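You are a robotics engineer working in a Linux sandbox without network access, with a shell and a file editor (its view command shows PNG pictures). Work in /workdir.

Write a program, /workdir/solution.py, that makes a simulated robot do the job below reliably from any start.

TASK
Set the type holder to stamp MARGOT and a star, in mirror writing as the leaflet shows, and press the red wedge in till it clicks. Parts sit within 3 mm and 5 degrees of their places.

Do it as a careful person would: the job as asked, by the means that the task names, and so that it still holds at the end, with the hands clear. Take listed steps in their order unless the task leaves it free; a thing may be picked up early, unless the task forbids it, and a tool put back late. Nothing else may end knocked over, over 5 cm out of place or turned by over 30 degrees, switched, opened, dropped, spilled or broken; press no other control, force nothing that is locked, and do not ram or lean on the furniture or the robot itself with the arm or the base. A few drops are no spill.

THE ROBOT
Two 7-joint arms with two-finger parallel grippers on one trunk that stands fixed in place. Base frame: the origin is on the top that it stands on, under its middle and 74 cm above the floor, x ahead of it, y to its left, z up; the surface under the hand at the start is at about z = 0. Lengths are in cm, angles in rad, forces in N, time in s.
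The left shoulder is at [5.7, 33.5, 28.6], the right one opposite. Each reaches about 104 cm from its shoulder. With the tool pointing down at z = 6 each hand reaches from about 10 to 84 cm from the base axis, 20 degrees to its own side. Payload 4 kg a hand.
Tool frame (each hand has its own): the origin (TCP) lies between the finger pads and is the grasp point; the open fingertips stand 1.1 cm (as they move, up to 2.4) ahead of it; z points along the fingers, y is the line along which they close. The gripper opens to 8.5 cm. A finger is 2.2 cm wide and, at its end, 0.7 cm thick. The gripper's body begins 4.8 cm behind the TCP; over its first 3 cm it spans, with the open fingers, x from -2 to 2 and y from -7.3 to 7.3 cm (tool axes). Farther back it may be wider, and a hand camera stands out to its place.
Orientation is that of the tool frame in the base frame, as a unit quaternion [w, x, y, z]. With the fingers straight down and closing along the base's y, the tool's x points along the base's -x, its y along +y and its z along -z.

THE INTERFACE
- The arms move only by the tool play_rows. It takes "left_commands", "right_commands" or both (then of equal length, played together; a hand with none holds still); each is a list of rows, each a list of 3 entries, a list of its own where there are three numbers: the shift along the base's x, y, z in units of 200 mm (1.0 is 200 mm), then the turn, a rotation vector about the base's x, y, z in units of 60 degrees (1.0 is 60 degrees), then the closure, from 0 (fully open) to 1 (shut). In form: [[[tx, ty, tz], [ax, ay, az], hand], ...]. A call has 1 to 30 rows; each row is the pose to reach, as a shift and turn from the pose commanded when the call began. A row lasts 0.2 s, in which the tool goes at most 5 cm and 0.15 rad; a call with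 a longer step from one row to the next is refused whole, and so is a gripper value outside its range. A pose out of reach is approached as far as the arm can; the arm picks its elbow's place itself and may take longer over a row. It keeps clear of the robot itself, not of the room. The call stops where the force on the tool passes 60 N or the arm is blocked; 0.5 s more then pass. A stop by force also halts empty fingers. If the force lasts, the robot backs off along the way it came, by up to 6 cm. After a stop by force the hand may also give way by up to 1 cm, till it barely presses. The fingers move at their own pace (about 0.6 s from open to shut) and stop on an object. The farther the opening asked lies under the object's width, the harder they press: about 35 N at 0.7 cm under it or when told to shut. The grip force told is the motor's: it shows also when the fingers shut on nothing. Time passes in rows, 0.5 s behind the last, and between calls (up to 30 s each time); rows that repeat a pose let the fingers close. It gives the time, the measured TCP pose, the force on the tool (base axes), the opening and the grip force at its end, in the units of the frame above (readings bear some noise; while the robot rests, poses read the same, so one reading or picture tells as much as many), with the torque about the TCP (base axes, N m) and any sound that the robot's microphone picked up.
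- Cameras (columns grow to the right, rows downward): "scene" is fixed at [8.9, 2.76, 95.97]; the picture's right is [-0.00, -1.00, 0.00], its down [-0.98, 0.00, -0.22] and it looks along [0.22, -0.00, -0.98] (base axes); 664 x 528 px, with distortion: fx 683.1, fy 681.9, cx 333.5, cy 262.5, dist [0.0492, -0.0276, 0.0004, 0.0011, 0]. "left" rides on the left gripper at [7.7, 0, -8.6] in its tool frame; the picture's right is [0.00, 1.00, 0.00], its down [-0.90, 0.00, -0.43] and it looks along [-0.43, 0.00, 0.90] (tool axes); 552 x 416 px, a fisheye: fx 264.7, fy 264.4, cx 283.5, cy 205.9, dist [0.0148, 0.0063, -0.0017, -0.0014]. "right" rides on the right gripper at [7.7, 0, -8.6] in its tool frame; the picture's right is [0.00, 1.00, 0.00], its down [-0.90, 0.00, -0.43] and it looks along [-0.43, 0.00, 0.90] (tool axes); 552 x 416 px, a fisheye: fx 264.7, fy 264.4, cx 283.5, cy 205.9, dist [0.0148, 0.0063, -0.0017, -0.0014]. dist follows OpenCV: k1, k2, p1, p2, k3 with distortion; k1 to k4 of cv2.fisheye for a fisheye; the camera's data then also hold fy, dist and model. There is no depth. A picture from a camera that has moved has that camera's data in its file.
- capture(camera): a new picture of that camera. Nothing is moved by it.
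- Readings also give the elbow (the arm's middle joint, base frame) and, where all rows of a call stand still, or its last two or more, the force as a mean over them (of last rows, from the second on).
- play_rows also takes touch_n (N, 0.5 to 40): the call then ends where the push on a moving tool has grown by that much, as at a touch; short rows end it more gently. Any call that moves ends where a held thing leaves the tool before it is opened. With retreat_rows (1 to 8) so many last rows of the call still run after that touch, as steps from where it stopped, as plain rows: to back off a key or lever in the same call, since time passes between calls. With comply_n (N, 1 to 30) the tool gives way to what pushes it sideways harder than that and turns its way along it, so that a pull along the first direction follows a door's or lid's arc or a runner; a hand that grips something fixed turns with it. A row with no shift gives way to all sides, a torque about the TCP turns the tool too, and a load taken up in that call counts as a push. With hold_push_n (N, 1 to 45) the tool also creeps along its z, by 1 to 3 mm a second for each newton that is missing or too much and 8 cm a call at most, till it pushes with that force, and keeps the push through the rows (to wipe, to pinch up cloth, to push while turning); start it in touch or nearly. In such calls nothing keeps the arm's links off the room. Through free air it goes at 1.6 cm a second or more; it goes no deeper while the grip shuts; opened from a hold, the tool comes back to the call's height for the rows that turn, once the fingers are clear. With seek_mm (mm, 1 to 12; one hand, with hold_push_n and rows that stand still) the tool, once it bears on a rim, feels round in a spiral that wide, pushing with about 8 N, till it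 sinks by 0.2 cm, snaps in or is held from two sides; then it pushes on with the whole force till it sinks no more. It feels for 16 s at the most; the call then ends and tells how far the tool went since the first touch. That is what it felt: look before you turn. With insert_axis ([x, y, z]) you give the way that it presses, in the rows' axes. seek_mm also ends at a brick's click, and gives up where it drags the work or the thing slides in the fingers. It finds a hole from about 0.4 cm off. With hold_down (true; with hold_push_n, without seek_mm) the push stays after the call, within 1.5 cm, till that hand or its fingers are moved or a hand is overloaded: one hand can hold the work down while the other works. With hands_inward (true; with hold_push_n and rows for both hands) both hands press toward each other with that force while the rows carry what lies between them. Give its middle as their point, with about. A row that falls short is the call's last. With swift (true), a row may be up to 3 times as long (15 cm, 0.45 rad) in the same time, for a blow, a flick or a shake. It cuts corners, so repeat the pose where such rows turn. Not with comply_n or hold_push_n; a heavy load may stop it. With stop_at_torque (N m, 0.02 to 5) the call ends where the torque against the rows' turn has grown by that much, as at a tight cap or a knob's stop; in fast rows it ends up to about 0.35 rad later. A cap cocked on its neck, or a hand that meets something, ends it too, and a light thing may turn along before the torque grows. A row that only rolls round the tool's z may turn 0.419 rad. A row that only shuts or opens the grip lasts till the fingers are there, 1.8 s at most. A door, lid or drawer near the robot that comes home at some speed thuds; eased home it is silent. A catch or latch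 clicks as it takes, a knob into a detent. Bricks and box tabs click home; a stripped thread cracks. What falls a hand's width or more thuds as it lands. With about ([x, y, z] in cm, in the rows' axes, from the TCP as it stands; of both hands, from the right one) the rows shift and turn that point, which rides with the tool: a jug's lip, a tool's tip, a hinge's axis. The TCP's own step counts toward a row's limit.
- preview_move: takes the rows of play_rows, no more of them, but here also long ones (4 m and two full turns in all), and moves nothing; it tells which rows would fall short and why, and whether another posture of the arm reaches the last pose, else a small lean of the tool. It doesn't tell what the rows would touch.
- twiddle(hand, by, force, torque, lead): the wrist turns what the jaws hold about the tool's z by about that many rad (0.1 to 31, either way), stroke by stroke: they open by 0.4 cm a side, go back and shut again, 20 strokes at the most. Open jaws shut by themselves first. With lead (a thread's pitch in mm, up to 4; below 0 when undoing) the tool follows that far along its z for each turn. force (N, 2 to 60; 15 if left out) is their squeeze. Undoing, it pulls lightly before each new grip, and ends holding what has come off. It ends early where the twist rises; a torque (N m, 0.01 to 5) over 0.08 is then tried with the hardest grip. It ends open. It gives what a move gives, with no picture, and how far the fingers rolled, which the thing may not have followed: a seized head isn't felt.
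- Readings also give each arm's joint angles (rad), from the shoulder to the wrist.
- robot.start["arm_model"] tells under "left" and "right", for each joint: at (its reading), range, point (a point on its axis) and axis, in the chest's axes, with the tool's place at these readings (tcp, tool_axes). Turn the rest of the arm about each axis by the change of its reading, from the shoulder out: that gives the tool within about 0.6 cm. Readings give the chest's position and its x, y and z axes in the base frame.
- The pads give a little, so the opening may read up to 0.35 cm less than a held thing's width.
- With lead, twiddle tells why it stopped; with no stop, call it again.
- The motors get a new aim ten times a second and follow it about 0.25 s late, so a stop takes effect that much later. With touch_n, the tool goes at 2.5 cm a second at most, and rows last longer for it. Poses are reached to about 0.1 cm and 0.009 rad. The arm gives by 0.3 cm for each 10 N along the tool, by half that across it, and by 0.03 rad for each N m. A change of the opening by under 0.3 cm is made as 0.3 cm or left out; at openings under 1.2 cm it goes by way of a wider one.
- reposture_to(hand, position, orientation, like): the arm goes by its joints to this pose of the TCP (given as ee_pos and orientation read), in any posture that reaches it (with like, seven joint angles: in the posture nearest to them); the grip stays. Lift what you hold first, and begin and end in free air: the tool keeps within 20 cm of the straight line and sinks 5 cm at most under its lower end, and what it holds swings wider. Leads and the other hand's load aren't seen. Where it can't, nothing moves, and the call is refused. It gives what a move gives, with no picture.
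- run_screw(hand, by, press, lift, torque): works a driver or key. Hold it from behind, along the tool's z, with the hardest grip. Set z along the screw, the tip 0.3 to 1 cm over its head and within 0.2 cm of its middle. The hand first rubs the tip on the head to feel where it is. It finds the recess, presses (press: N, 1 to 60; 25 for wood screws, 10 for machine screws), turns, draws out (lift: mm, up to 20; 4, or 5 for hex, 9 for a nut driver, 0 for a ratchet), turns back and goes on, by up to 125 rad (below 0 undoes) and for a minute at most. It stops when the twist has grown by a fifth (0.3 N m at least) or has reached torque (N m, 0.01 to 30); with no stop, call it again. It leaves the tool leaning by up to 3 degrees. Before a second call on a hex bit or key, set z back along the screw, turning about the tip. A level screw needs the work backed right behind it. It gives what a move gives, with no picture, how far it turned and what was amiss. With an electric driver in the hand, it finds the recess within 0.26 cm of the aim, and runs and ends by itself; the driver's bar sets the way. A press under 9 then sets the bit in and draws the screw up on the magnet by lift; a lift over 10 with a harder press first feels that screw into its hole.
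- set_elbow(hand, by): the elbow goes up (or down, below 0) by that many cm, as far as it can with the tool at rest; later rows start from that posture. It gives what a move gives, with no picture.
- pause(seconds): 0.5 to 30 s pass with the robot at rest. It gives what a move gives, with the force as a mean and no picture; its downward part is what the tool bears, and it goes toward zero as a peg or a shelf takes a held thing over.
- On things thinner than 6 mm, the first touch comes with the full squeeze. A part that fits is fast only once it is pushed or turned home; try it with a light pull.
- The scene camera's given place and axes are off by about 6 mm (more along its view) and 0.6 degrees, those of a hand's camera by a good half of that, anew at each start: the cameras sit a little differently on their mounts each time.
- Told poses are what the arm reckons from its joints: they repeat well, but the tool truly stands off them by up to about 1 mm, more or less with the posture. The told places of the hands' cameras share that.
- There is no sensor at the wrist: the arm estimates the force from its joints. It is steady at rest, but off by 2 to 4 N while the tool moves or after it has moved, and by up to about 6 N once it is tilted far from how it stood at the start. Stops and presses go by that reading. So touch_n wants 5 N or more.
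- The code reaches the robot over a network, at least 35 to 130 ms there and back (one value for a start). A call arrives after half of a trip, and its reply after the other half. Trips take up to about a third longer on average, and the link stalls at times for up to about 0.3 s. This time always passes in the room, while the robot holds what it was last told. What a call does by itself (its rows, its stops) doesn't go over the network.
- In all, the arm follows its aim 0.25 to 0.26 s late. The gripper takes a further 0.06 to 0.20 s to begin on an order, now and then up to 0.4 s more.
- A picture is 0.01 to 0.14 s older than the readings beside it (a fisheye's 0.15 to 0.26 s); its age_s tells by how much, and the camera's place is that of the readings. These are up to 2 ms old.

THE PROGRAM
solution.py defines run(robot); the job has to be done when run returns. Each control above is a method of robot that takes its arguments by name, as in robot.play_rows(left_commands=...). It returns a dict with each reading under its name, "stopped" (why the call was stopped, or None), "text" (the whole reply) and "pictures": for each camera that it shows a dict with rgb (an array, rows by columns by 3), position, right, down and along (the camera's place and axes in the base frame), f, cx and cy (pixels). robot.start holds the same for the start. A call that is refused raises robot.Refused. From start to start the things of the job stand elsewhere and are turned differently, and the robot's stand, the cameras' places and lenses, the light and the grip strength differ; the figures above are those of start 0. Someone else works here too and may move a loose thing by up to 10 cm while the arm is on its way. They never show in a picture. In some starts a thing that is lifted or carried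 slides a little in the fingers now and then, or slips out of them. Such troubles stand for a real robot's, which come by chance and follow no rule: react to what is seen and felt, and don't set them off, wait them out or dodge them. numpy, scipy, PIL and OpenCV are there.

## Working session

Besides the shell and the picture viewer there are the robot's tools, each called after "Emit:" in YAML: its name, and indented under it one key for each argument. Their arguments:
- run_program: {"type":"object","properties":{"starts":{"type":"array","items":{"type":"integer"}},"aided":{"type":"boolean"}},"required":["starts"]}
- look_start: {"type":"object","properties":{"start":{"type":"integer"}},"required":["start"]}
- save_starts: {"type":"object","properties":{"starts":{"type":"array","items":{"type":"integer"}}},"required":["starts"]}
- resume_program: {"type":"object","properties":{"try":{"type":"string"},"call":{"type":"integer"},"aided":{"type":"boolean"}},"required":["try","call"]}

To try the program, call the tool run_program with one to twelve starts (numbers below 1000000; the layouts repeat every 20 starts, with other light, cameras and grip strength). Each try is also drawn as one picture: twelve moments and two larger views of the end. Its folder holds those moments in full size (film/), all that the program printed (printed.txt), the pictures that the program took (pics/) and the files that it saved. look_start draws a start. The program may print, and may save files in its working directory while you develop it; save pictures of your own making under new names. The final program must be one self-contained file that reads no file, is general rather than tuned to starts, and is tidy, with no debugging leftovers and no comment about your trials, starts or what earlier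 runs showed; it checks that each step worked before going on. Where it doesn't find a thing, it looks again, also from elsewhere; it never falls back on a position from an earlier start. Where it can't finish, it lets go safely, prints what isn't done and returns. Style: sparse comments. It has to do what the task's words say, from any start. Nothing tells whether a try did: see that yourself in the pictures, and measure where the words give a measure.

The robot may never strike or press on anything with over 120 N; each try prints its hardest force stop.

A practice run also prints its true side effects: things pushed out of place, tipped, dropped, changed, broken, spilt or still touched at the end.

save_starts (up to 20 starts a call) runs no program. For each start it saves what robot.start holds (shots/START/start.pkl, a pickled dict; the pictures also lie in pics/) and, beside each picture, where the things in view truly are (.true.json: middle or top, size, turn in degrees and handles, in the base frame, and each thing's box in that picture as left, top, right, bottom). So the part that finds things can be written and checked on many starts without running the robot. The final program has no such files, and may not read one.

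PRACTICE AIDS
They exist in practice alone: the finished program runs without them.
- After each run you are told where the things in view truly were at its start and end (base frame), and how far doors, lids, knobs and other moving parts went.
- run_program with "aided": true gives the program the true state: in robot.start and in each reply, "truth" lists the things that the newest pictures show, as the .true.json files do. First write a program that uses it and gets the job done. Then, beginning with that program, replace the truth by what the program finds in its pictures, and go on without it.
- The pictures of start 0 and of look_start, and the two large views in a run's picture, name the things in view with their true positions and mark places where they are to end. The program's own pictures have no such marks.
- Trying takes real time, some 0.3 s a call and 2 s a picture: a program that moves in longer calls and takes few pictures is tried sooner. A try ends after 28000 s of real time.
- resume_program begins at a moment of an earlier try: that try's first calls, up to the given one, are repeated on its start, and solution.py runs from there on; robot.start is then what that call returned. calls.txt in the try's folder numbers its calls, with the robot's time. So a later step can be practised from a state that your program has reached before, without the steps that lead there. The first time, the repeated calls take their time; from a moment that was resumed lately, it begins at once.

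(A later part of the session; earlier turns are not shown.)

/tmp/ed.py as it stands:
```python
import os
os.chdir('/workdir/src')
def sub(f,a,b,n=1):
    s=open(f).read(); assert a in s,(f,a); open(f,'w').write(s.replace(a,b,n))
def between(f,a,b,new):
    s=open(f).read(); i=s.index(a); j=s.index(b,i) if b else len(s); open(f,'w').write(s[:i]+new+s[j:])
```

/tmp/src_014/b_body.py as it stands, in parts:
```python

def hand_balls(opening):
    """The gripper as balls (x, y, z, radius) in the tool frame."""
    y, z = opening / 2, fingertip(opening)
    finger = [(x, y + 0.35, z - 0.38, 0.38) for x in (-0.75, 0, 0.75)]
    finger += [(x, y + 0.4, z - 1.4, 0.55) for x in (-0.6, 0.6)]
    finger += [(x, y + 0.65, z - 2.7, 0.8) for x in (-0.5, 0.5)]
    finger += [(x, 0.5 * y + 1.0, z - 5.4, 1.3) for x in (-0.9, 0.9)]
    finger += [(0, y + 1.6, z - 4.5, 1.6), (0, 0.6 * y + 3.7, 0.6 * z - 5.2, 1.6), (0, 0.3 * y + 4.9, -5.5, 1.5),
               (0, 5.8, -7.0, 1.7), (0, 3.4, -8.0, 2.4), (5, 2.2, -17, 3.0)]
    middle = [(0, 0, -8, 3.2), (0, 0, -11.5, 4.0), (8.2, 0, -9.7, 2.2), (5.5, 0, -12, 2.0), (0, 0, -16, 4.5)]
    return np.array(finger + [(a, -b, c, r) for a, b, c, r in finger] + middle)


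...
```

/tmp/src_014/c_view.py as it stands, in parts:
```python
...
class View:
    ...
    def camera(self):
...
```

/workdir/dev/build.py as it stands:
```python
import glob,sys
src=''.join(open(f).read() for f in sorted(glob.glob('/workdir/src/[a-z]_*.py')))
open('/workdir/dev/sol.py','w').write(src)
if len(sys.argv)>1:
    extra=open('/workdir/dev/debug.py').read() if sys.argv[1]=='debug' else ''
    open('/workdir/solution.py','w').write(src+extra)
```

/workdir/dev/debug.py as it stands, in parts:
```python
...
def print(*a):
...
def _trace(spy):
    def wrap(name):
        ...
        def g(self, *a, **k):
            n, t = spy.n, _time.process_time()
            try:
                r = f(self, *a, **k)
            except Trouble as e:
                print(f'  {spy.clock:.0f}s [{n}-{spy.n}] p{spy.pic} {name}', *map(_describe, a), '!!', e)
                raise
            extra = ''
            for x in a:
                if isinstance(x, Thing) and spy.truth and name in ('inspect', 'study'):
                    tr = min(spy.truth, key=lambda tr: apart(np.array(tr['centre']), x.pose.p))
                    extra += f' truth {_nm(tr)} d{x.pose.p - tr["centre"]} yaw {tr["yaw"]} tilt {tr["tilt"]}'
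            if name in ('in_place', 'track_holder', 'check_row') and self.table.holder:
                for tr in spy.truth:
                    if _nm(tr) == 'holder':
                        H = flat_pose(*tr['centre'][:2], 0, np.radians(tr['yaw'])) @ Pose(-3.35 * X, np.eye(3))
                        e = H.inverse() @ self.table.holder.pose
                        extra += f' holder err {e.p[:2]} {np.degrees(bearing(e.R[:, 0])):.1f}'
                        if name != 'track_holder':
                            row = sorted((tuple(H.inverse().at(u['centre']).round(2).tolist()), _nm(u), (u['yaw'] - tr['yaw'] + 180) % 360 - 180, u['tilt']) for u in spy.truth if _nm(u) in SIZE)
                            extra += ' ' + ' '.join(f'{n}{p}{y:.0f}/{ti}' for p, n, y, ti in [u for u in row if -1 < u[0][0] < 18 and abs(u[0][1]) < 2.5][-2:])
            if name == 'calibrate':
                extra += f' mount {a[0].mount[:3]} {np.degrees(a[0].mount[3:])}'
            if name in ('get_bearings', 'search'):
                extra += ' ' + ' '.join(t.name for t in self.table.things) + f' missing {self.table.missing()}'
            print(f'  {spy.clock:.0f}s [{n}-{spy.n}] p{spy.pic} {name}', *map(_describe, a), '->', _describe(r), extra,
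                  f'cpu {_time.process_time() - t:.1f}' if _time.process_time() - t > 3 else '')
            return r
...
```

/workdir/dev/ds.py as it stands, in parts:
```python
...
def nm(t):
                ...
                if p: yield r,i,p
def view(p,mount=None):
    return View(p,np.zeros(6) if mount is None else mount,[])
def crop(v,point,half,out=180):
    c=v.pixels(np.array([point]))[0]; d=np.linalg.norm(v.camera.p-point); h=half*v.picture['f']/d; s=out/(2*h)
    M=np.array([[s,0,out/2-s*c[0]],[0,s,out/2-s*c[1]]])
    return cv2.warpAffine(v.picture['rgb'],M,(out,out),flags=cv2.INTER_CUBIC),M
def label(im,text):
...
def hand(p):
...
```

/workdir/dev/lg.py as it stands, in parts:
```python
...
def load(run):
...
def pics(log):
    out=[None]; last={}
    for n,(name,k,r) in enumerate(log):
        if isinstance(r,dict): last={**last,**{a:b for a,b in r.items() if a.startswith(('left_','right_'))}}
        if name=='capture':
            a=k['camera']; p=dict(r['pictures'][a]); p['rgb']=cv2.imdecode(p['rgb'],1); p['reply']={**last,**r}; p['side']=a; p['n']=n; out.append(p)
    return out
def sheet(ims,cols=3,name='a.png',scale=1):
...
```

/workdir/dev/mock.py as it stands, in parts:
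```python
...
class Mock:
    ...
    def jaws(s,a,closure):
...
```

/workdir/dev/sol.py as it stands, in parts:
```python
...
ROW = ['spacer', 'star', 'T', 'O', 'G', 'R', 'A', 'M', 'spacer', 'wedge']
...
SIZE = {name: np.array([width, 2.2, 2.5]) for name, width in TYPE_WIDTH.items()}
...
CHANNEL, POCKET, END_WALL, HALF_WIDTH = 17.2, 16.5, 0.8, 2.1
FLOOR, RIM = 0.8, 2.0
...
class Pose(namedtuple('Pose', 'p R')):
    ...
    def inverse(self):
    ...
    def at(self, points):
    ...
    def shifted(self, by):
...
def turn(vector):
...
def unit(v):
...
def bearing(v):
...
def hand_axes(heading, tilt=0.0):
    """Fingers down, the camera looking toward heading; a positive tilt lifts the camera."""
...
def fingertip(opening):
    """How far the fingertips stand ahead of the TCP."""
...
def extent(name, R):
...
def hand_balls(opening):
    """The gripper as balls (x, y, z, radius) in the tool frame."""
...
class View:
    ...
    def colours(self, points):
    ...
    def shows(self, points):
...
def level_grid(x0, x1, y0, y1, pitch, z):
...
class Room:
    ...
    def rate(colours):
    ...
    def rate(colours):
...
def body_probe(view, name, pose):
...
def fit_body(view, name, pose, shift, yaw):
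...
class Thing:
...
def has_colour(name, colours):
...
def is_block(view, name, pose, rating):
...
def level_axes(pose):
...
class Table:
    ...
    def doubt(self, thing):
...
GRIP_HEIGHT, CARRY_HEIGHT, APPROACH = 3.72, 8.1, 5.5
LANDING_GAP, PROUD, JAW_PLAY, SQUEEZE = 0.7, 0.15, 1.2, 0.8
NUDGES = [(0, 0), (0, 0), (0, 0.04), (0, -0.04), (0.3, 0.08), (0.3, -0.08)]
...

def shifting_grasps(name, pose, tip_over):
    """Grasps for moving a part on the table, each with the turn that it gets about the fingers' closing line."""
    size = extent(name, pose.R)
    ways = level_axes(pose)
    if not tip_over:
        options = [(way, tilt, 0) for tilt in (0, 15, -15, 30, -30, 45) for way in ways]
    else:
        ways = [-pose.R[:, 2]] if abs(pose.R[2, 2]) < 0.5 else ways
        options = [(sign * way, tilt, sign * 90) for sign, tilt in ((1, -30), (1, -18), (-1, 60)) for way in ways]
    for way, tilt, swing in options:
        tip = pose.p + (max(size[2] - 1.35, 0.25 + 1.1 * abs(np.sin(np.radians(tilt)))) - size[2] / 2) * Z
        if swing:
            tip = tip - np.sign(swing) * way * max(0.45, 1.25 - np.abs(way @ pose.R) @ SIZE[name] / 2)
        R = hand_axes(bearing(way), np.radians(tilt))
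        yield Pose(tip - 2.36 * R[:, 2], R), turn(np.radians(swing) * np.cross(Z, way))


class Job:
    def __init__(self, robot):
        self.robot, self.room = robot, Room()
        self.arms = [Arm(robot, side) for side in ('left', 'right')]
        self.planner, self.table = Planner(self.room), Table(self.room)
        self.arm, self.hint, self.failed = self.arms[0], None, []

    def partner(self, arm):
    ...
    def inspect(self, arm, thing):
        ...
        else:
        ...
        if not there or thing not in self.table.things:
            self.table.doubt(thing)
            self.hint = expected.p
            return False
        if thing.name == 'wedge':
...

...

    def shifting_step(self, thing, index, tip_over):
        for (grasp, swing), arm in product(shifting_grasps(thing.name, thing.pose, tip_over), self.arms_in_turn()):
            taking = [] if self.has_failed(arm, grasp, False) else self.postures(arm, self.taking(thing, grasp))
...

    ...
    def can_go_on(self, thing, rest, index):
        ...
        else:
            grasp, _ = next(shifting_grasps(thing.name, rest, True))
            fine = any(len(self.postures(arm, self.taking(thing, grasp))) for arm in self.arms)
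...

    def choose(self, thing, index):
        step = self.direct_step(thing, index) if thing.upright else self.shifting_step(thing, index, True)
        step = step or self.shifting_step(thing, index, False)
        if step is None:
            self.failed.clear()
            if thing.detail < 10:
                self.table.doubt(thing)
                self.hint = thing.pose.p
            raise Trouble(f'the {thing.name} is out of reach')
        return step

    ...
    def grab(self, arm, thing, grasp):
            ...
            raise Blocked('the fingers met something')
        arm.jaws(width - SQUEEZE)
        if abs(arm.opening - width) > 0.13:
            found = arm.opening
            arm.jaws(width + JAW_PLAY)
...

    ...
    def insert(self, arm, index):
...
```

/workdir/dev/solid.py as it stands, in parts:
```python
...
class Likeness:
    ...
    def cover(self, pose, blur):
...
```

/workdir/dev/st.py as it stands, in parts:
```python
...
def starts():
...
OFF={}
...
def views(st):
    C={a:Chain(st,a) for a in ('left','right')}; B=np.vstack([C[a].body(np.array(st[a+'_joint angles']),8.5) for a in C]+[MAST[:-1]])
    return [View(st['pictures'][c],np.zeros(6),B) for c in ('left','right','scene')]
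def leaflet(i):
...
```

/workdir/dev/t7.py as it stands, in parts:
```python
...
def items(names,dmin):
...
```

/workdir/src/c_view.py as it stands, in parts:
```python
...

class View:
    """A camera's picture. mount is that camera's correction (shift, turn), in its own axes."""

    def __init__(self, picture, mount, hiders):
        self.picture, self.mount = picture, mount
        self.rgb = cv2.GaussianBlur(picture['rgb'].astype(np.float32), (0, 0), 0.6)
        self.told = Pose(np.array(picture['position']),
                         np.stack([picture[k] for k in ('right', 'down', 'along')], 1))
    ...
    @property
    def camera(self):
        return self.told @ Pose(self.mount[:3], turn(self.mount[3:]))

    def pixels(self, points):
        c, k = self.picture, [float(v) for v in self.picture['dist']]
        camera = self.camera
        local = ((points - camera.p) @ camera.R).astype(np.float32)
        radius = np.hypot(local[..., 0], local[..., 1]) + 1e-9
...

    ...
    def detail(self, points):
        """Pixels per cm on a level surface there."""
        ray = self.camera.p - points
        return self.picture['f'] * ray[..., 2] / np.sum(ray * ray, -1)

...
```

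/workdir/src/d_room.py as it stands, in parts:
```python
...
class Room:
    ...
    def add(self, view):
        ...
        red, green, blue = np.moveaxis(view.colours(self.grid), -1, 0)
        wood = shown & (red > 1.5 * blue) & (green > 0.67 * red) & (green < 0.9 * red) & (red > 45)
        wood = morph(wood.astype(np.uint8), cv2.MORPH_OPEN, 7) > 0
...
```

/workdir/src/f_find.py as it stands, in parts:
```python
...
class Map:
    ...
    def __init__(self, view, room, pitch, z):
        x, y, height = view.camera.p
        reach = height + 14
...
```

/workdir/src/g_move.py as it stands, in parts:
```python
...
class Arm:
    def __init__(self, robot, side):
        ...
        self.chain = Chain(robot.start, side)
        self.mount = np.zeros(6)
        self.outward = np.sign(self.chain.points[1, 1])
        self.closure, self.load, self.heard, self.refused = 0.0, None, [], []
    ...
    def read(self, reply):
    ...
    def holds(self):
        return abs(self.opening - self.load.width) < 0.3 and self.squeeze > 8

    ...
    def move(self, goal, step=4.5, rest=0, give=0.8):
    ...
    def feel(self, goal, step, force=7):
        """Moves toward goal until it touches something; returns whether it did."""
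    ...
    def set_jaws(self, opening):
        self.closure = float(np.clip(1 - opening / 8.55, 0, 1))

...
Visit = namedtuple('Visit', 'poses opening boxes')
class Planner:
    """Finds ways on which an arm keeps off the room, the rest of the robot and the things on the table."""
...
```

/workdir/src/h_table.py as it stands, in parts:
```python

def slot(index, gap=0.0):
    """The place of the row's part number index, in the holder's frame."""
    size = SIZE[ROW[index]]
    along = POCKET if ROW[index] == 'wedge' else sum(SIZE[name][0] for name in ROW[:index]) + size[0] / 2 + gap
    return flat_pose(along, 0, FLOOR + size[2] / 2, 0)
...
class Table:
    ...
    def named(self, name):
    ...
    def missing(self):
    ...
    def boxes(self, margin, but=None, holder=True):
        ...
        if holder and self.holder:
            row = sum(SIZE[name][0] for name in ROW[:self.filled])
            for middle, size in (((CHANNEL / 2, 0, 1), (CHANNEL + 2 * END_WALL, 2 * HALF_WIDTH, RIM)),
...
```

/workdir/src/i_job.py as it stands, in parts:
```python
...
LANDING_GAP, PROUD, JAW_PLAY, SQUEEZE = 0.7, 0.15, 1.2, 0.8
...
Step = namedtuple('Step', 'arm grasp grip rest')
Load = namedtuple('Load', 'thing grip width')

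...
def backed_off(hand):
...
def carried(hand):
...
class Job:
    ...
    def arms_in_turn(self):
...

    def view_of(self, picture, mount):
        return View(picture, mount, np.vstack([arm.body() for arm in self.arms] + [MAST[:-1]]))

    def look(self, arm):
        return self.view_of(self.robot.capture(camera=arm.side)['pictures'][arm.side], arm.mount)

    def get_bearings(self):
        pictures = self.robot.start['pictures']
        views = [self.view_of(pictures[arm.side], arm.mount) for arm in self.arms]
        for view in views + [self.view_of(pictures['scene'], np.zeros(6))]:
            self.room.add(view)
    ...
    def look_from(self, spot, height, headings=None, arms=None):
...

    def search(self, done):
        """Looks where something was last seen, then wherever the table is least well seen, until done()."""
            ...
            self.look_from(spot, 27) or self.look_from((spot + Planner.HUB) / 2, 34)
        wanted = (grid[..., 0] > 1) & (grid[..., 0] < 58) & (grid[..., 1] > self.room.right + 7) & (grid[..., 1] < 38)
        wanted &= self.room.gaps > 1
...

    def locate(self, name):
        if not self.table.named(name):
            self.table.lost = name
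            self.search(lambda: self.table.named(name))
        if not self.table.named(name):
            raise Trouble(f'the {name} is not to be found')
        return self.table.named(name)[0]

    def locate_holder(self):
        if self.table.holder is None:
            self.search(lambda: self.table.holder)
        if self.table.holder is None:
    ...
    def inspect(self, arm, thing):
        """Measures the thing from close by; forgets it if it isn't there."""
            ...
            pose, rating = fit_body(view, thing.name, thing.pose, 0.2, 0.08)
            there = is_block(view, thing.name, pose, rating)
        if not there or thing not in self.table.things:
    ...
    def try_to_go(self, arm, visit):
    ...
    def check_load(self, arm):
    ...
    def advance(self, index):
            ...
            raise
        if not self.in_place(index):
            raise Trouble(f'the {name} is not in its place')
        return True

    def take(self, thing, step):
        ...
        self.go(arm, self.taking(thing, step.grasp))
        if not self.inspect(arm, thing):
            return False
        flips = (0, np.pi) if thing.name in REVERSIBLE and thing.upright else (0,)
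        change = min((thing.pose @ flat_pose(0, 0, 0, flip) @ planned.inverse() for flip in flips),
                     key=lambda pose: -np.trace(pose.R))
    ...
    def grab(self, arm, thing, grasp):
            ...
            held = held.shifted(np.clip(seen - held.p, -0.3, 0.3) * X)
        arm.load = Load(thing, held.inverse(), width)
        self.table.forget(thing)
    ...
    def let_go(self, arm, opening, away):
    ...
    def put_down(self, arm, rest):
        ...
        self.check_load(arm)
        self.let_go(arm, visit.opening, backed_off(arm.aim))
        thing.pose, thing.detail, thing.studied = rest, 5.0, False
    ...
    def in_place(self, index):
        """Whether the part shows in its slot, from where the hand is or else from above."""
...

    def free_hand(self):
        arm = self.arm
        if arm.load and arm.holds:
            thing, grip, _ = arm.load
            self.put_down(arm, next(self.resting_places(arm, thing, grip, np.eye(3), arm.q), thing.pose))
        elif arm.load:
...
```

View /workdir/dev/a.png

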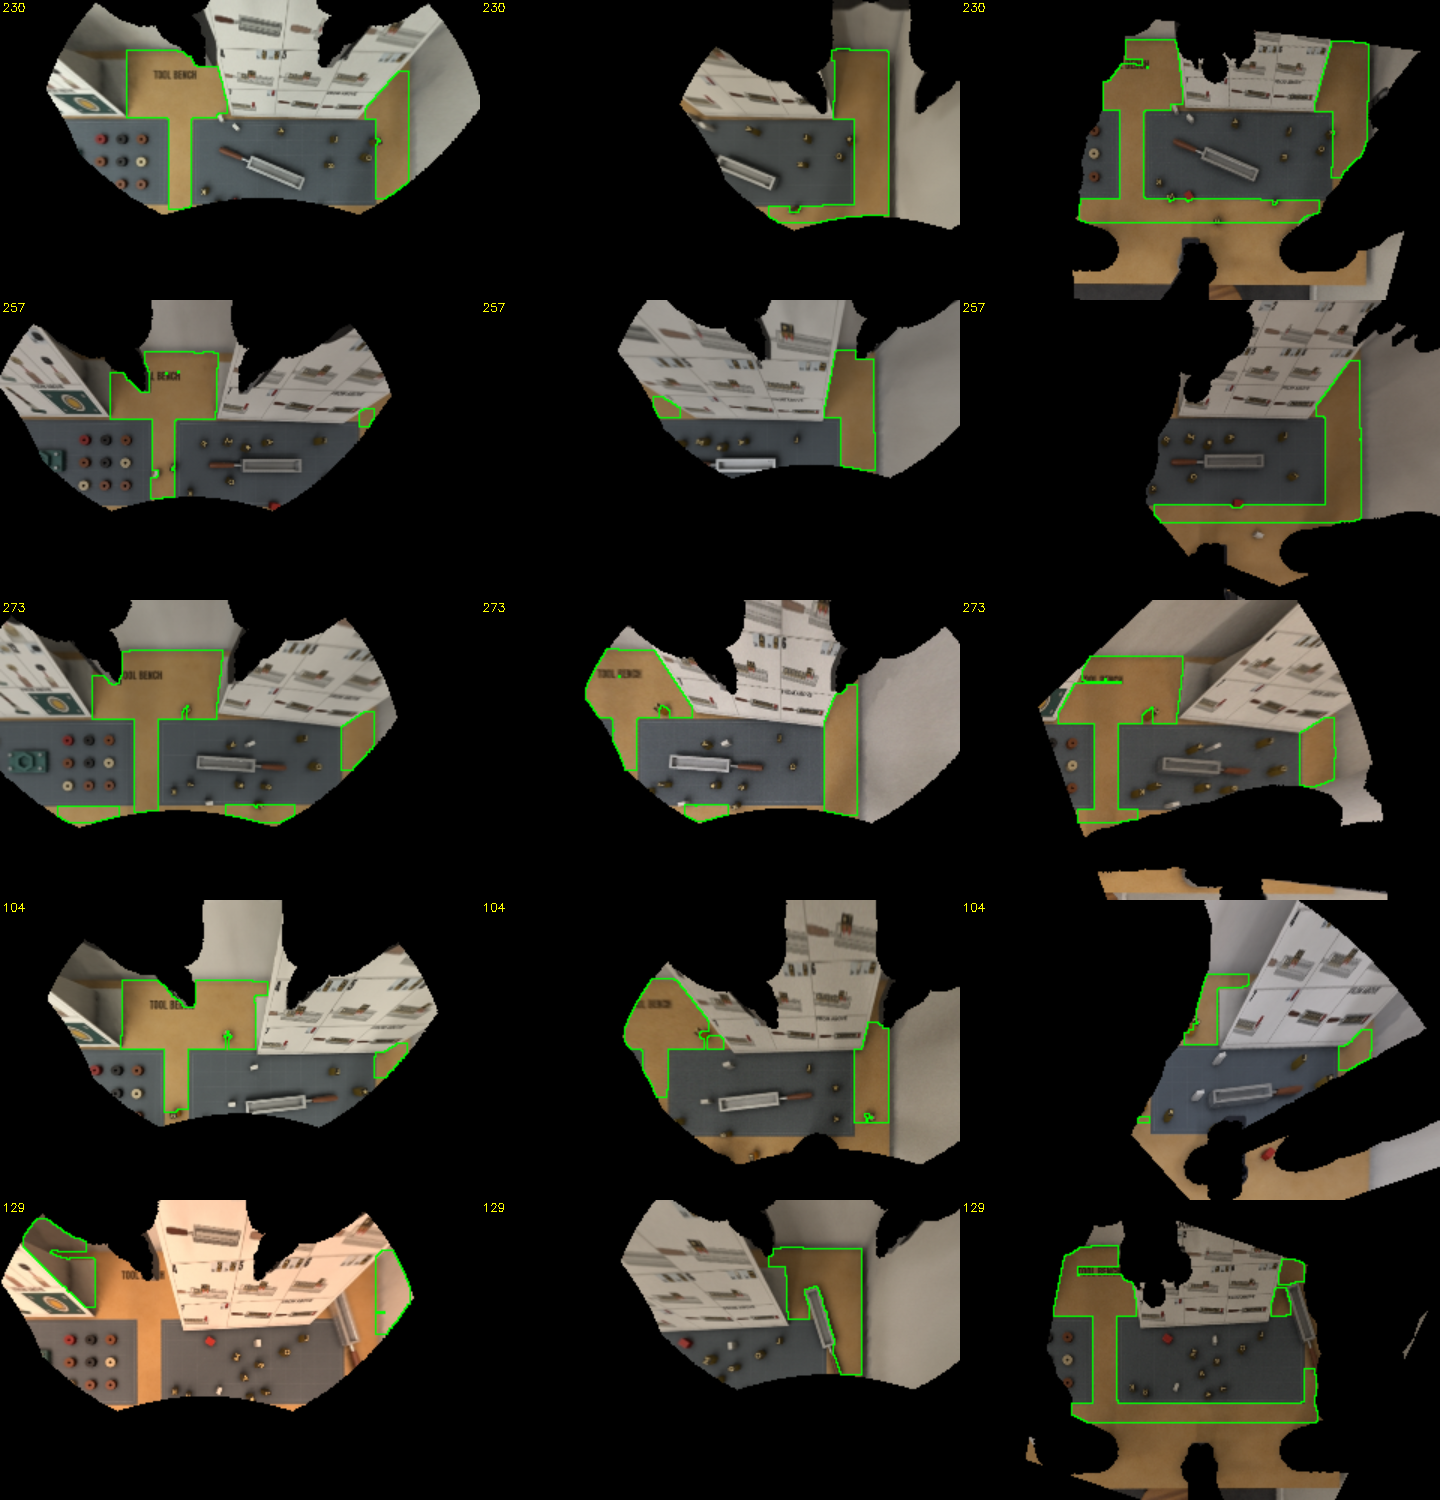

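```bash
cd /workdir/dev; cat > t32.py <<'EOF'
from st import *
np.set_printoptions(precision=2)
rows=[]
def cast(rgb):
    px=cv2.blur(rgb,(5,5))[::4,::4].reshape(-1,3).astype(float); px=px[(px.max(1)<245)&(px.min(1)>25)]
    top=px[px[:,2]>np.percentile(px[:,2],80)]
    return np.median(top/top[:,1:2],0)
for i,st in starts():
    o=OFF[i%20]
    for k,v in enumerate(views(st)):
        def col(x0,x1,y0,y1):
            g=level_grid(x0,x1,y0,y1,1,0)+o; s=v.shows(g)
            return np.median(v.colours(g)[s],0) if s.sum()>30 else np.full(3,np.nan)
        w=col(22,48,33.5,38) if k!=1 else col(22,48,-41,-32); m=col(24,46,-26,28); c=cast(v.picture['rgb'])
        rows.append(np.r_[i,k,c[0],c[2],w[0]/w[1],w[2]/w[1],(w/c)[0]/w[1],(w/c)[2]/w[1],m[0]/m[1],m[2]/m[1],(m/c)[0]/m[1],(m/c)[2]/m[1],w[1]])
R=np.array(rows); print('cast r,b | wood raw | wood balanced | mat raw | mat balanced | wood green')
print(np.nanpercentile(R[:,2:],[0,1,5,25,50,75,95,99,100],axis=0))
print(R[np.argsort(-R[:,2]/R[:,3])[:5]]); print(R[np.argsort(R[:,2]/R[:,3])[:3]])
for r in ('015_start129','015_start123'):
    print(r,[(p['side'][0],*cast(p['rgb'])[::2].round(2).tolist()) for p in pics(load(r))[1::4]])
EOF
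python3 t32.py
```

```text
cast r,b | wood raw | wood balanced | mat raw | mat balanced | wood green
[[  0.94   0.82   1.     0.54   1.01   0.63   0.86   0.9    0.89   1.04  77.3 ]
 [  0.98   0.84   1.19   0.56   1.2    0.64   0.88   0.91   0.9    1.04  87.27]
 [  1.     0.85   1.21   0.57   1.2    0.65   0.91   0.93   0.9    1.06  93.68]
 [  1.03   0.88   1.26   0.59   1.21   0.67   0.93   0.96   0.91   1.09 104.54]
 [  1.05   0.9    1.29   0.61   1.23   0.67   0.95   0.98   0.91   1.09 116.21]
 [  1.07   0.93   1.32   0.63   1.25   0.68   0.97   1.01   0.91   1.09 131.89]
 [  1.11   0.95   1.36   0.65   1.26   0.69   1.01   1.05   0.92   1.1  157.68]
 [  1.13   0.97   1.42   0.66   1.27   0.7    1.03   1.07   0.93   1.11 175.4 ]
 [  1.23   1.01   1.5    0.97   1.28   1.     1.14   1.11   0.93   1.11 184.61]]
[[129.     0.     1.23   0.83   1.5    0.57   1.22   0.69   1.14   0.9    0.92   1.09 152.79]
 [262.     2.     1.16   0.82   1.45   0.54   1.26   0.66   1.06   0.9    0.92   1.09  91.46]
 [ 18.     2.     1.11   0.83   1.4    0.55   1.25   0.66   1.02   0.91   0.91   1.09  90.54]
 [248.     1.     1.15   0.87   1.43   0.58   1.25   0.67   1.05   0.94   0.91   1.09 107.09]
 [220.     2.     1.12   0.85   1.41   0.57   1.25   0.67   1.03   0.93   0.92   1.09  98.78]]
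[[244.     2.     0.94   0.96   1.2    0.61   1.28   0.64   0.86   1.     0.91   1.04 102.  ]
 [104.     2.     1.02   1.01    nan    nan    nan    nan   0.92   1.11   0.91   1.1     nan]
 [233.     2.     0.99   0.99   1.23   0.65   1.24   0.66   0.9    1.07   0.9    1.08 116.59]]
015_start129 [('r', 1.08, 0.88), ('r', 1.07, 0.91), ('r', 1.08, 0.9), ('r', 1.08, 0.89), ('r', 1.08, 0.89), ('r', 0.98, 0.98), ('r', 1.07, 0.9), ('r', 1.08, 0.89), ('r', 1.07, 0.9), ('r', 1.07, 0.91), ('l', 1.19, 0.83), ('r', 1.07, 0.9)]
015_start123 [('l', 1.03, 0.9), ('r', 1.07, 0.86), ('r', 1.04, 0.88), ('r', 1.06, 0.87), ('r', 1.07, 0.86), ('l', 1.04, 0.89), ('l', 1.23, 0.64), ('l', 1.03, 0.9), ('l', 1.03, 0.9), ('r', 0.98, 0.93), ('r', 1.07, 0.86), ('l', 1.03, 0.9), ('l', 1.03, 0.9)]
```

```bash
cd /workdir/dev && cat > /tmp/e5.py <<'EOF'
exec(open('/tmp/ed.py').read())
sub('c_view.py','''class View:
    """A camera's picture. mount is that camera's correction (shift, turn), in its own axes."""

    def __init__(self, picture, mount, hiders):
        self.picture, self.mount = picture, mount
        self.rgb = cv2.GaussianBlur(picture['rgb'].astype(np.float32), (0, 0), 0.6)
''','''class Camera:
    """A camera's corrections: of its colours, from the paper and walls in a wide view, and of its place and turn."""
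    WHITE = np.array([1.05, 1, 0.9])

    def __init__(self, picture):
        colours = cv2.blur(picture['rgb'], (5, 5))[::4, ::4].reshape(-1, 3).astype(float)
        colours = colours[(colours.max(1) < 245) & (colours.min(1) > 25)]
        pale = colours[colours[:, 2] >= np.percentile(colours[:, 2], 80)]
        self.gains = np.float32(np.clip(self.WHITE / np.median(pale / pale[:, 1:2], 0), 0.75, 1.3))
        self.mount = np.zeros(6)


class View:
    """A camera's picture, without the parts that the hiders (balls) cover."""

    def __init__(self, picture, camera, hiders):
        self.picture, self.mount = picture, camera.mount
        self.rgb = cv2.GaussianBlur(picture['rgb'] * camera.gains, (0, 0), 0.6)
''')
sub('g_move.py',"        self.mount = np.zeros(6)\n","        self.camera = Camera(robot.start['pictures'][side])\n")
J='i_job.py'
sub(J,"""    def view_of(self, picture, mount):
        return View(picture, mount,""","""    def view_of(self, picture, camera):
        return View(picture, camera,""")
sub(J,"['pictures'][arm.side], arm.mount)","['pictures'][arm.side], arm.camera)")
sub(J,"self.view_of(pictures[arm.side], arm.mount)","self.view_of(pictures[arm.side], arm.camera)")
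sub(J,"self.view_of(pictures['scene'], np.zeros(6))","self.view_of(pictures['scene'], Camera(pictures['scene']))")
sub('d_room.py',"(red > 1.5 * blue)","(red > 1.7 * blue)")
for f in ('c_view.py','e_fit.py','f_find.py','h_table.py','i_job.py'):
    s=open(f).read().replace('view.camera.','view.eye.').replace('self.camera.p','self.eye.p')
    open(f,'w').write(s)
sub('c_view.py',"    def camera(self):","    def eye(self):")
sub('c_view.py',"""        camera = self.camera
        local = ((points - camera.p) @ camera.R)""","""        eye = self.eye
        local = ((points - eye.p) @ eye.R)""")
EOF
python3 /tmp/e5.py && python3 build.py && grep -n "\.camera" ../src/*.py | cut -c1-120; python3 - <<'EOF'
import re
s=open('/workdir/dev/st.py').read().replace("View(st['pictures'][c],np.zeros(6),B)","View(st['pictures'][c],Camera(st['pictures'][c]),B)"); open('/workdir/dev/st.py','w').write(s)
s=open('/workdir/dev/lg.py').read().replace("p['n']=n;","p['n']=n; p['first']=first[a];").replace("    out=[None]; last={}\n","    out=[None]; last={}; first={a:dict(rgb=cv2.imdecode(p['rgb'],1)) for a,p in log[0][2]['pictures'].items()}\n"); open('/workdir/dev/lg.py','w').write(s)
s=open('/workdir/dev/ds.py').read()
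s=s.replace("""def view(p,mount=None):
    return View(p,np.zeros(6) if mount is None else mount,[])""","""def view(p):
    B=hand_balls(p['reply'][p['side']+'_opening']); return View(p,Camera(p['first']),np.c_[hand(p).at(B[:,:3]),B[:,3]])""").replace('v.camera.p','v.eye.p'); open('/workdir/dev/ds.py','w').write(s)
s=open('/workdir/dev/debug.py').read().replace('a[0].mount','a[0].camera.mount'); open('/workdir/dev/debug.py','w').write(s)
EOF
python3 t30.py
```

```text
../src/g_move.py:24:        self.camera = Camera(robot.start['pictures'][side])
../src/i_job.py:75:        return self.view_of(self.robot.capture(camera=arm.side)['pictures'][arm.side], arm.camera)
../src/i_job.py:79:        views = [self.view_of(pictures[arm.side], arm.camera) for arm in self.arms]
[10.   0.3  0.2  1.5  2.3]
[13.  -0.2 -1.3  1.6  6.8]
[218.    0.3  -1.3   1.5   7.2]
[230.    0.8   2.2   2.7   4. ]
[233.    0.3   0.7   2.1   7.3]
[247.   -0.2  -1.3   1.9   5.1]
[250.    0.8   1.2   2.2   2.4]
[254.    0.3  -0.8   1.8   4.7]
[270.   -0.2   1.2   1.9   3.9]
[273.    1.3  -1.3   1.6   6. ]
[274.   -0.2  -0.3   1.5   5.1]
[104.   -0.2   0.7   1.6   5.1]
[111.    0.3  -0.3   1.7   6.5]
[114.    0.3  -0.8   1.5   5.3]
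[133.   -0.2  -0.3   2.    6.1]
[[-1.2 -1.8 -0.2  1.3]
 [-0.7 -1.3  0.4  2.9]
 [-0.2 -1.3  0.6  4. ]
 [-0.2 -0.8  0.8  4.8]
 [ 0.3 -0.3  1.2  6.4]
 [ 0.8  0.7  1.8  7.2]
 [ 1.3  2.2  2.7  7.8]]
```

```bash
cd /workdir/dev; cat > t33.py <<'EOF'
from ds import *
P=pics(load('015_start136')); ims=[]
R=turn(np.radians(-134)*Z)@turn(np.pi/2*X)
for i in (14,15,16,17,18,23,28):
    v=view(P[i]); t=[t for t in P[i]['reply']['truth'] if nm(t)=='T'][0]; c=np.array(t['centre'])
    pose,rt=fit_body(v,'T',Pose(c,R),.2,.08); pts,rate=body_probe(v,'T',pose); e=rate(v.colours(pose.at(pts)[None]))[0]
    top=pose.p+1.1*Z; col=v.colours(top+level_grid(-.3,.4,-.3,.4,.15,0)).mean((0,1))
    print(i,f'{rt:.1f} edge {e:.1f}',(pose.p-c).round(2),col.round(),has_colour('T',col),t.get('size'))
    ims.append(label(crop(v,c,3.3,200)[0],f'p{i} {rt:.1f}'))
sheet(ims,8)
EOF
python3 t33.py
```

```text
14 6.9 edge 4.7 [-0.4   0.17  0.  ] [167. 129.  48.] True [1.4, 2.2, 2.5]
15 5.9 edge 4.5 [-0.25  0.3   0.  ] [166. 128.  47.] True [1.4, 2.2, 2.5]
16 3.8 edge 3.3 [-0.31  0.62  0.  ] [174. 135.  52.] True [1.4, 2.2, 2.5]
17 2.9 edge 3.8 [0.67 0.25 0.  ] [134. 100.  34.] True [1.4, 2.2, 2.5]
18 4.1 edge 2.7 [-0.07  0.02  0.  ] [143. 107.  37.] True [1.4, 2.2, 2.5]
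23 4.0 edge 2.6 [-0.07  0.02  0.  ] [135. 101.  35.] True [1.4, 2.2, 2.5]
28 4.2 edge 2.8 [-0.09 -0.01  0.  ] [139. 104.  36.] True [1.4, 2.2, 2.5]
```

View /workdir/dev/a.png

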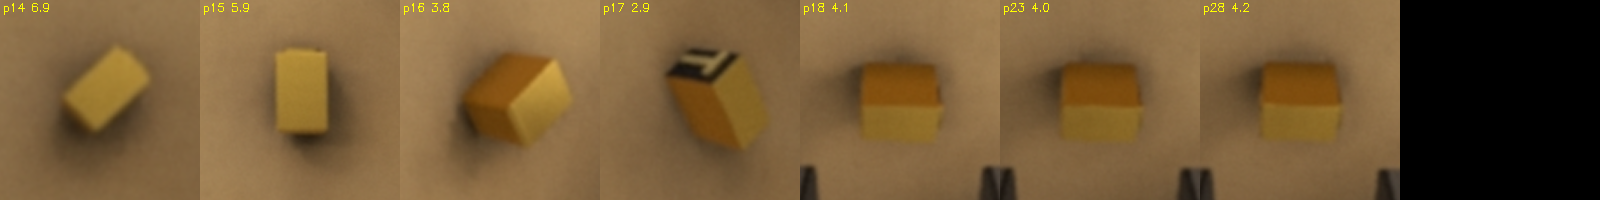

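```bash
cd /workdir/dev && cat > /tmp/e6.py <<'EOF'
exec(open('/tmp/ed.py').read())
J='i_job.py'
sub(J,"there = is_block(view, thing.name, pose, rating)","there = is_block(view, thing.name, pose, rating + 1.8 * (thing.detail > 10))")
sub(J,"""        if not self.inspect(arm, thing):
            return False
        flips""","""        if not self.inspect(arm, thing):
            self.failed.append(step)
            return False
        flips""")
sub(J,"Load = namedtuple('Load', 'thing grip width')","Load = namedtuple('Load', 'thing grip')")
sub('g_move.py',"return abs(self.opening - self.load.width) < 0.3 and self.squeeze > 8","return self.opening > STROKE * (1 - self.closure) + 0.4 and self.squeeze > 8")
sub('g_move.py',"1 - opening / 8.55","1 - opening / STROKE")
sub('b_body.py',"\n\ndef hand_balls","\n\nSTROKE = 8.55\n\n\ndef hand_balls")
sub(J,"arm.load = Load(thing, held.inverse(), width)","arm.load = Load(thing, held.inverse())")
sub(J,"            thing, grip, _ = arm.load\n","            thing, grip = arm.load\n")
sub(J,"self.let_go(arm, visit.opening, backed_off(arm.aim))","self.let_go(arm, arm.opening + JAW_PLAY, backed_off(arm.aim))")
between(J,"    def search(","        wanted = (grid",'''    def follow_hint(self, done):
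        """Looks where something was last seen or dropped."""
        spot, self.hint = self.hint, None
        if spot is not None and not done():
            self.look_from(spot, 27)
        if spot is not None and not done():
            self.look_from(spot + 9 * unit((Planner.HUB - spot) * [1, 1, 0]), 32)

    def search(self, done):
        """Follows the hint, then looks wherever the table is least well seen, until done()."""
        table, grid = self.table, self.room.grid
        self.follow_hint(done)
''')
between(J,"    def locate(self, name):","        if not self.table.named(name):\n            raise",'''    def locate(self, name):
        def found():
            return name not in self.table.missing()

        if not found():
            self.table.lost, spot = name, self.hint
            self.follow_hint(found)
            if not found() and spot is not None:
                self.pick_off_holder(name, spot)
            self.search(found)
''')
sub(J,"""        if not self.in_place(index):
""","""        if not self.in_place(index):
            self.hint = self.table.holder.pose.at(slot(index).p)
""")
sub(J,"    def free_hand(self):",'''    def pick_off_holder(self, name, spot):
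        """Pinches along the holder, just over its rim and its row, for a part that fell near; lays it on the table."""
        holder, end = self.table.holder.pose, row_length(self.table.filled)
        near = holder.inverse().at(spot)
        if abs(near[1]) > 9 or abs(near[0] - CHANNEL / 2) > 17:
            return
        places = [(x, 0, RIM + 0.1) for x in np.arange(end + 1.55 if end else 0, CHANNEL + 1, 1.3)]
        places += [(x, 0, FLOOR + 2.65) for x in np.arange(0, end + 0.8 if end else 0, 1.3)]
        for place in sorted(places, key=lambda place: abs(place[0] - near[0])):
            arm = self.pinch(holder, place)
            if arm and arm.holds:
                bottom = arm.aim.p - (fingertip(2) + 0.25) * Z
                thing = Thing(name, Pose(bottom + SIZE[name][2] / 2 * Z, holder.R))
                arm.load = Load(thing, thing.pose.inverse() @ arm.aim)
                arm.move(carried(arm.aim), 1.0)
                self.check_load(arm)
                return self.free_hand()

    def pinch(self, holder, place):
        for arm in self.arms_in_turn():
            for heading in sorted((0, np.pi), key=lambda h: -np.cos(bearing(holder.R[:, 0]) + h - arm.heading)):
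                grasp = holder @ Pose(place + fingertip(2) * Z, hand_axes(heading))
                visit = Visit([grasp.shifted(2.5 * Z), grasp, carried(grasp)], 6.5, self.table.boxes(0, holder=False))
                if self.try_to_go(arm, visit) and not arm.feel(grasp, 0.5, 9):
                    arm.jaws(0.6)
                    if not arm.holds:
                        arm.jaws(visit.opening)
                    return arm
        return None

    def free_hand(self):''')
sub('h_table.py',"def slot(index, gap=0.0):",'''def row_length(count):
    return sum(SIZE[name][0] for name in ROW[:count])


def slot(index, gap=0.0):''')
sub('h_table.py',"sum(SIZE[name][0] for name in ROW[:index]) + size","row_length(index) + size")
sub('h_table.py',"row = sum(SIZE[name][0] for name in ROW[:self.filled])","row = row_length(self.filled)")
EOF
python3 /tmp/e6.py && python3 build.py;  (timeout 570 python3 mock.py 4 5 6 --slip 0.25 > /tmp/m0.txt 2>&1 &  timeout 570 python3 mock.py 2 3 7 --slip 0.25 > /tmp/m1.txt 2>&1; wait); cat /tmp/m0.txt /tmp/m1.txt | uniq | cut -c1-180
```

```text
=== start 4
   [mock 122] slip: O at [ 26.9 -18.9   3. ] up [-1.  0.  0.]
O: the part has slipped
O: the O is out of reach
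Not set: O, G, R, A, M, spacer, wedge (the O could not be set).
RESULT 4 FAIL [('O', array([-4.78, -3.59,  0.95]), array([-0.  , -0.73,  0.  ])), ('G', array([32.87, -0.53, -0.8 ]), array([-0.12, -0.12,  1.  ]))] False clock 286 calls 142 pics 
=== start 5
   [mock 57] slip: T at [21.7 -0.7  1.3] up [-0.  0.  1.]
T: the part has slipped
spacer: the part has slipped
spacer: the spacer is out of reach
spacer: there is no free way
wedge: the part has slipped
wedge: the wedge is out of reach
Not set: wedge (the wedge could not be set).
RESULT 5 FAIL [('wedge', array([ 2.3 , -1.22,  1.2 ]), array([-0.99, -0.99,  1.  ]))] False clock 409 calls 256 pics 51 reposes 12 cpu 67 hits 0
=== start 6
   [mock 109] slip: G at [ 23.6 -10.2   3.1] up [ 0. -1. -0.]
G: the held thing left the tool
G: the part has slipped
spacer: the part has slipped
spacer: the spacer is out of reach
The row is set and the wedge has clicked.
RESULT 6 OK clock 511 calls 314 pics 60 reposes 11 cpu 54 hits 0
=== start 2
   [mock 56] slip: T at [34.4  5.   3.1] up [-0.  1. -0.]
T: the held thing left the tool
wedge: the held thing left the tool
The row is set and the wedge has clicked.
RESULT 2 OK clock 483 calls 297 pics 56 reposes 18 cpu 51 hits 0
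=== start 3
   [mock 176] slip: spacer at [30.8 -0.5  4.4] up [ 0. -1.  0.]
spacer: the part has slipped
wedge: the part has slipped
wedge: the wedge is not to be found
Not set: wedge (the wedge could not be set).
RESULT 3 FAIL [('spacer', array([0.01, 0.01, 0.  ]), array([1., 0., 0.])), ('wedge', array([-4.32, -1.66,  0.8 ]), array([-0.  ,  0.84, -0.  ]))] False clock 1198 calls 655 pics 17
=== start 7
   [mock 56] slip: T at [25.4 13.1  1.3] up [ 0. -0.  1.]
T: the part has slipped
R: the part has slipped
R: the held thing left the tool
wedge: the part has slipped
The row is set and the wedge has clicked.
RESULT 7 OK clock 359 calls 242 pics 49 reposes 6 cpu 38 hits 0
```

```bash
cd /workdir/dev && cat > /tmp/e7.py <<'EOF'
exec(open('/tmp/ed.py').read())
J='i_job.py'
between(J,"def shifting_grasps(","class Job:",'''def grasp_on_table(name, pose, way, tilt=0, ahead=0.0):
    """The hand looks along way, is tilted by so many degrees and has its fingertips ahead of the part's middle."""
    height, R = extent(name, pose.R)[2], hand_axes(bearing(way), np.radians(tilt))
    tip = pose.p + ahead * way + (max(height - 1.35, 0.25 + 1.1 * abs(R[2, 0])) - height / 2) * Z
    return Pose(tip - fingertip(2) * R[:, 2], R)


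def tipping_grasps(name, pose):
    """Grasps for a quarter turn about the fingers' closing line that stands a lying part up, and that turn."""
    ways = [-pose.R[:, 2]] if abs(pose.R[2, 2]) < 0.5 else level_axes(pose)
    for (sign, tilt), way in product(((1, -30), (1, -18), (-1, 60)), ways):
        ahead = -sign * max(0.45, 1.25 - np.abs(way @ pose.R) @ SIZE[name] / 2)
        yield grasp_on_table(name, pose, sign * way, tilt, ahead), turn(np.pi / 2 * np.cross(Z, way))


def shifting_grasps(name, pose):
    """Grasps for moving a part as it rests: square to its sides if there is room, else from any side."""
    ways = level_axes(pose)
    options = [(way, tilt, 0) for tilt in (0, 15, -15, 30, -30, 45) for way in ways]
    options += [(turn(yaw * Z) @ way, 0, ahead) for yaw in (0, 0.26, -0.26, 0.52, -0.52, 0.78)
                for ahead in (0.7, -0.7, 0) for way in ways]
    return [(grasp_on_table(name, pose, *option), np.eye(3)) for option in options]


''')
sub(J,"""    def shifting_step(self, thing, index, tip_over):
        for (grasp, swing), arm in product(shifting_grasps(thing.name, thing.pose, tip_over), self.arms_in_turn()):""",
"""    def table_step(self, thing, index, grasps):
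        for (grasp, swing), arm in product(grasps(thing.name, thing.pose), self.arms_in_turn()):""")
sub(J,"next(shifting_grasps(thing.name, rest, True))","next(tipping_grasps(thing.name, rest))")
sub(J,"else self.shifting_step(thing, index, True)","else self.table_step(thing, index, tipping_grasps)")
sub(J,"self.shifting_step(thing, index, False)","self.table_step(thing, index, shifting_grasps)")
sub(J,"""        arm.jaws(width - SQUEEZE)
        if abs(arm.opening - width) > 0.13:
""","""        square = np.abs(grasp.R[:, 1] @ thing.pose.R).max() > 0.99
        arm.jaws(width - SQUEEZE if square else NARROW)
        if not arm.holds or square and abs(arm.opening - width) > 0.13:
""")
sub(J,"arm.jaws(0.6)","arm.jaws(NARROW)")
sub(J,"LANDING_GAP, PROUD, JAW_PLAY, SQUEEZE = 0.7, 0.15, 1.2, 0.8","LANDING_GAP, PROUD, JAW_PLAY, SQUEEZE, NARROW = 0.7, 0.15, 1.2, 0.8, 0.6")
sub(J,"""            if thing.detail < 10:
                self.table.doubt(thing)
                self.hint = thing.pose.p
""","""            self.table.doubt(thing)
            self.hint = thing.pose.p
""")
EOF
python3 /tmp/e7.py && python3 build.py; git diff --no-index /tmp/src_014/i_job.py ../src/i_job.py >/dev/null; python3 - <<'EOF'
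import sys; sys.path.insert(0,'/workdir/dev')
from sol import *
src=open('/tmp/src_014/i_job.py').read(); g=dict(globals()); exec(src[src.index('def shifting_grasps'):src.index('class Job')],g)
P=Pose(np.array([30,0,.7]),turn(.4*Z)@turn(-np.pi/2*Y))
for (a,s),(b,t) in zip(g['shifting_grasps']('wedge',P,True),tipping_grasps('wedge',P)): print(np.abs(a.p-b.p).max().round(3),np.abs(a.R-b.R).max().round(3),np.abs(s-t).max().round(3))
EOF
```

```text
0.005 0.0 0.0
0.006 0.0 0.0
0.005 0.0 0.0bash: git: command not found
```

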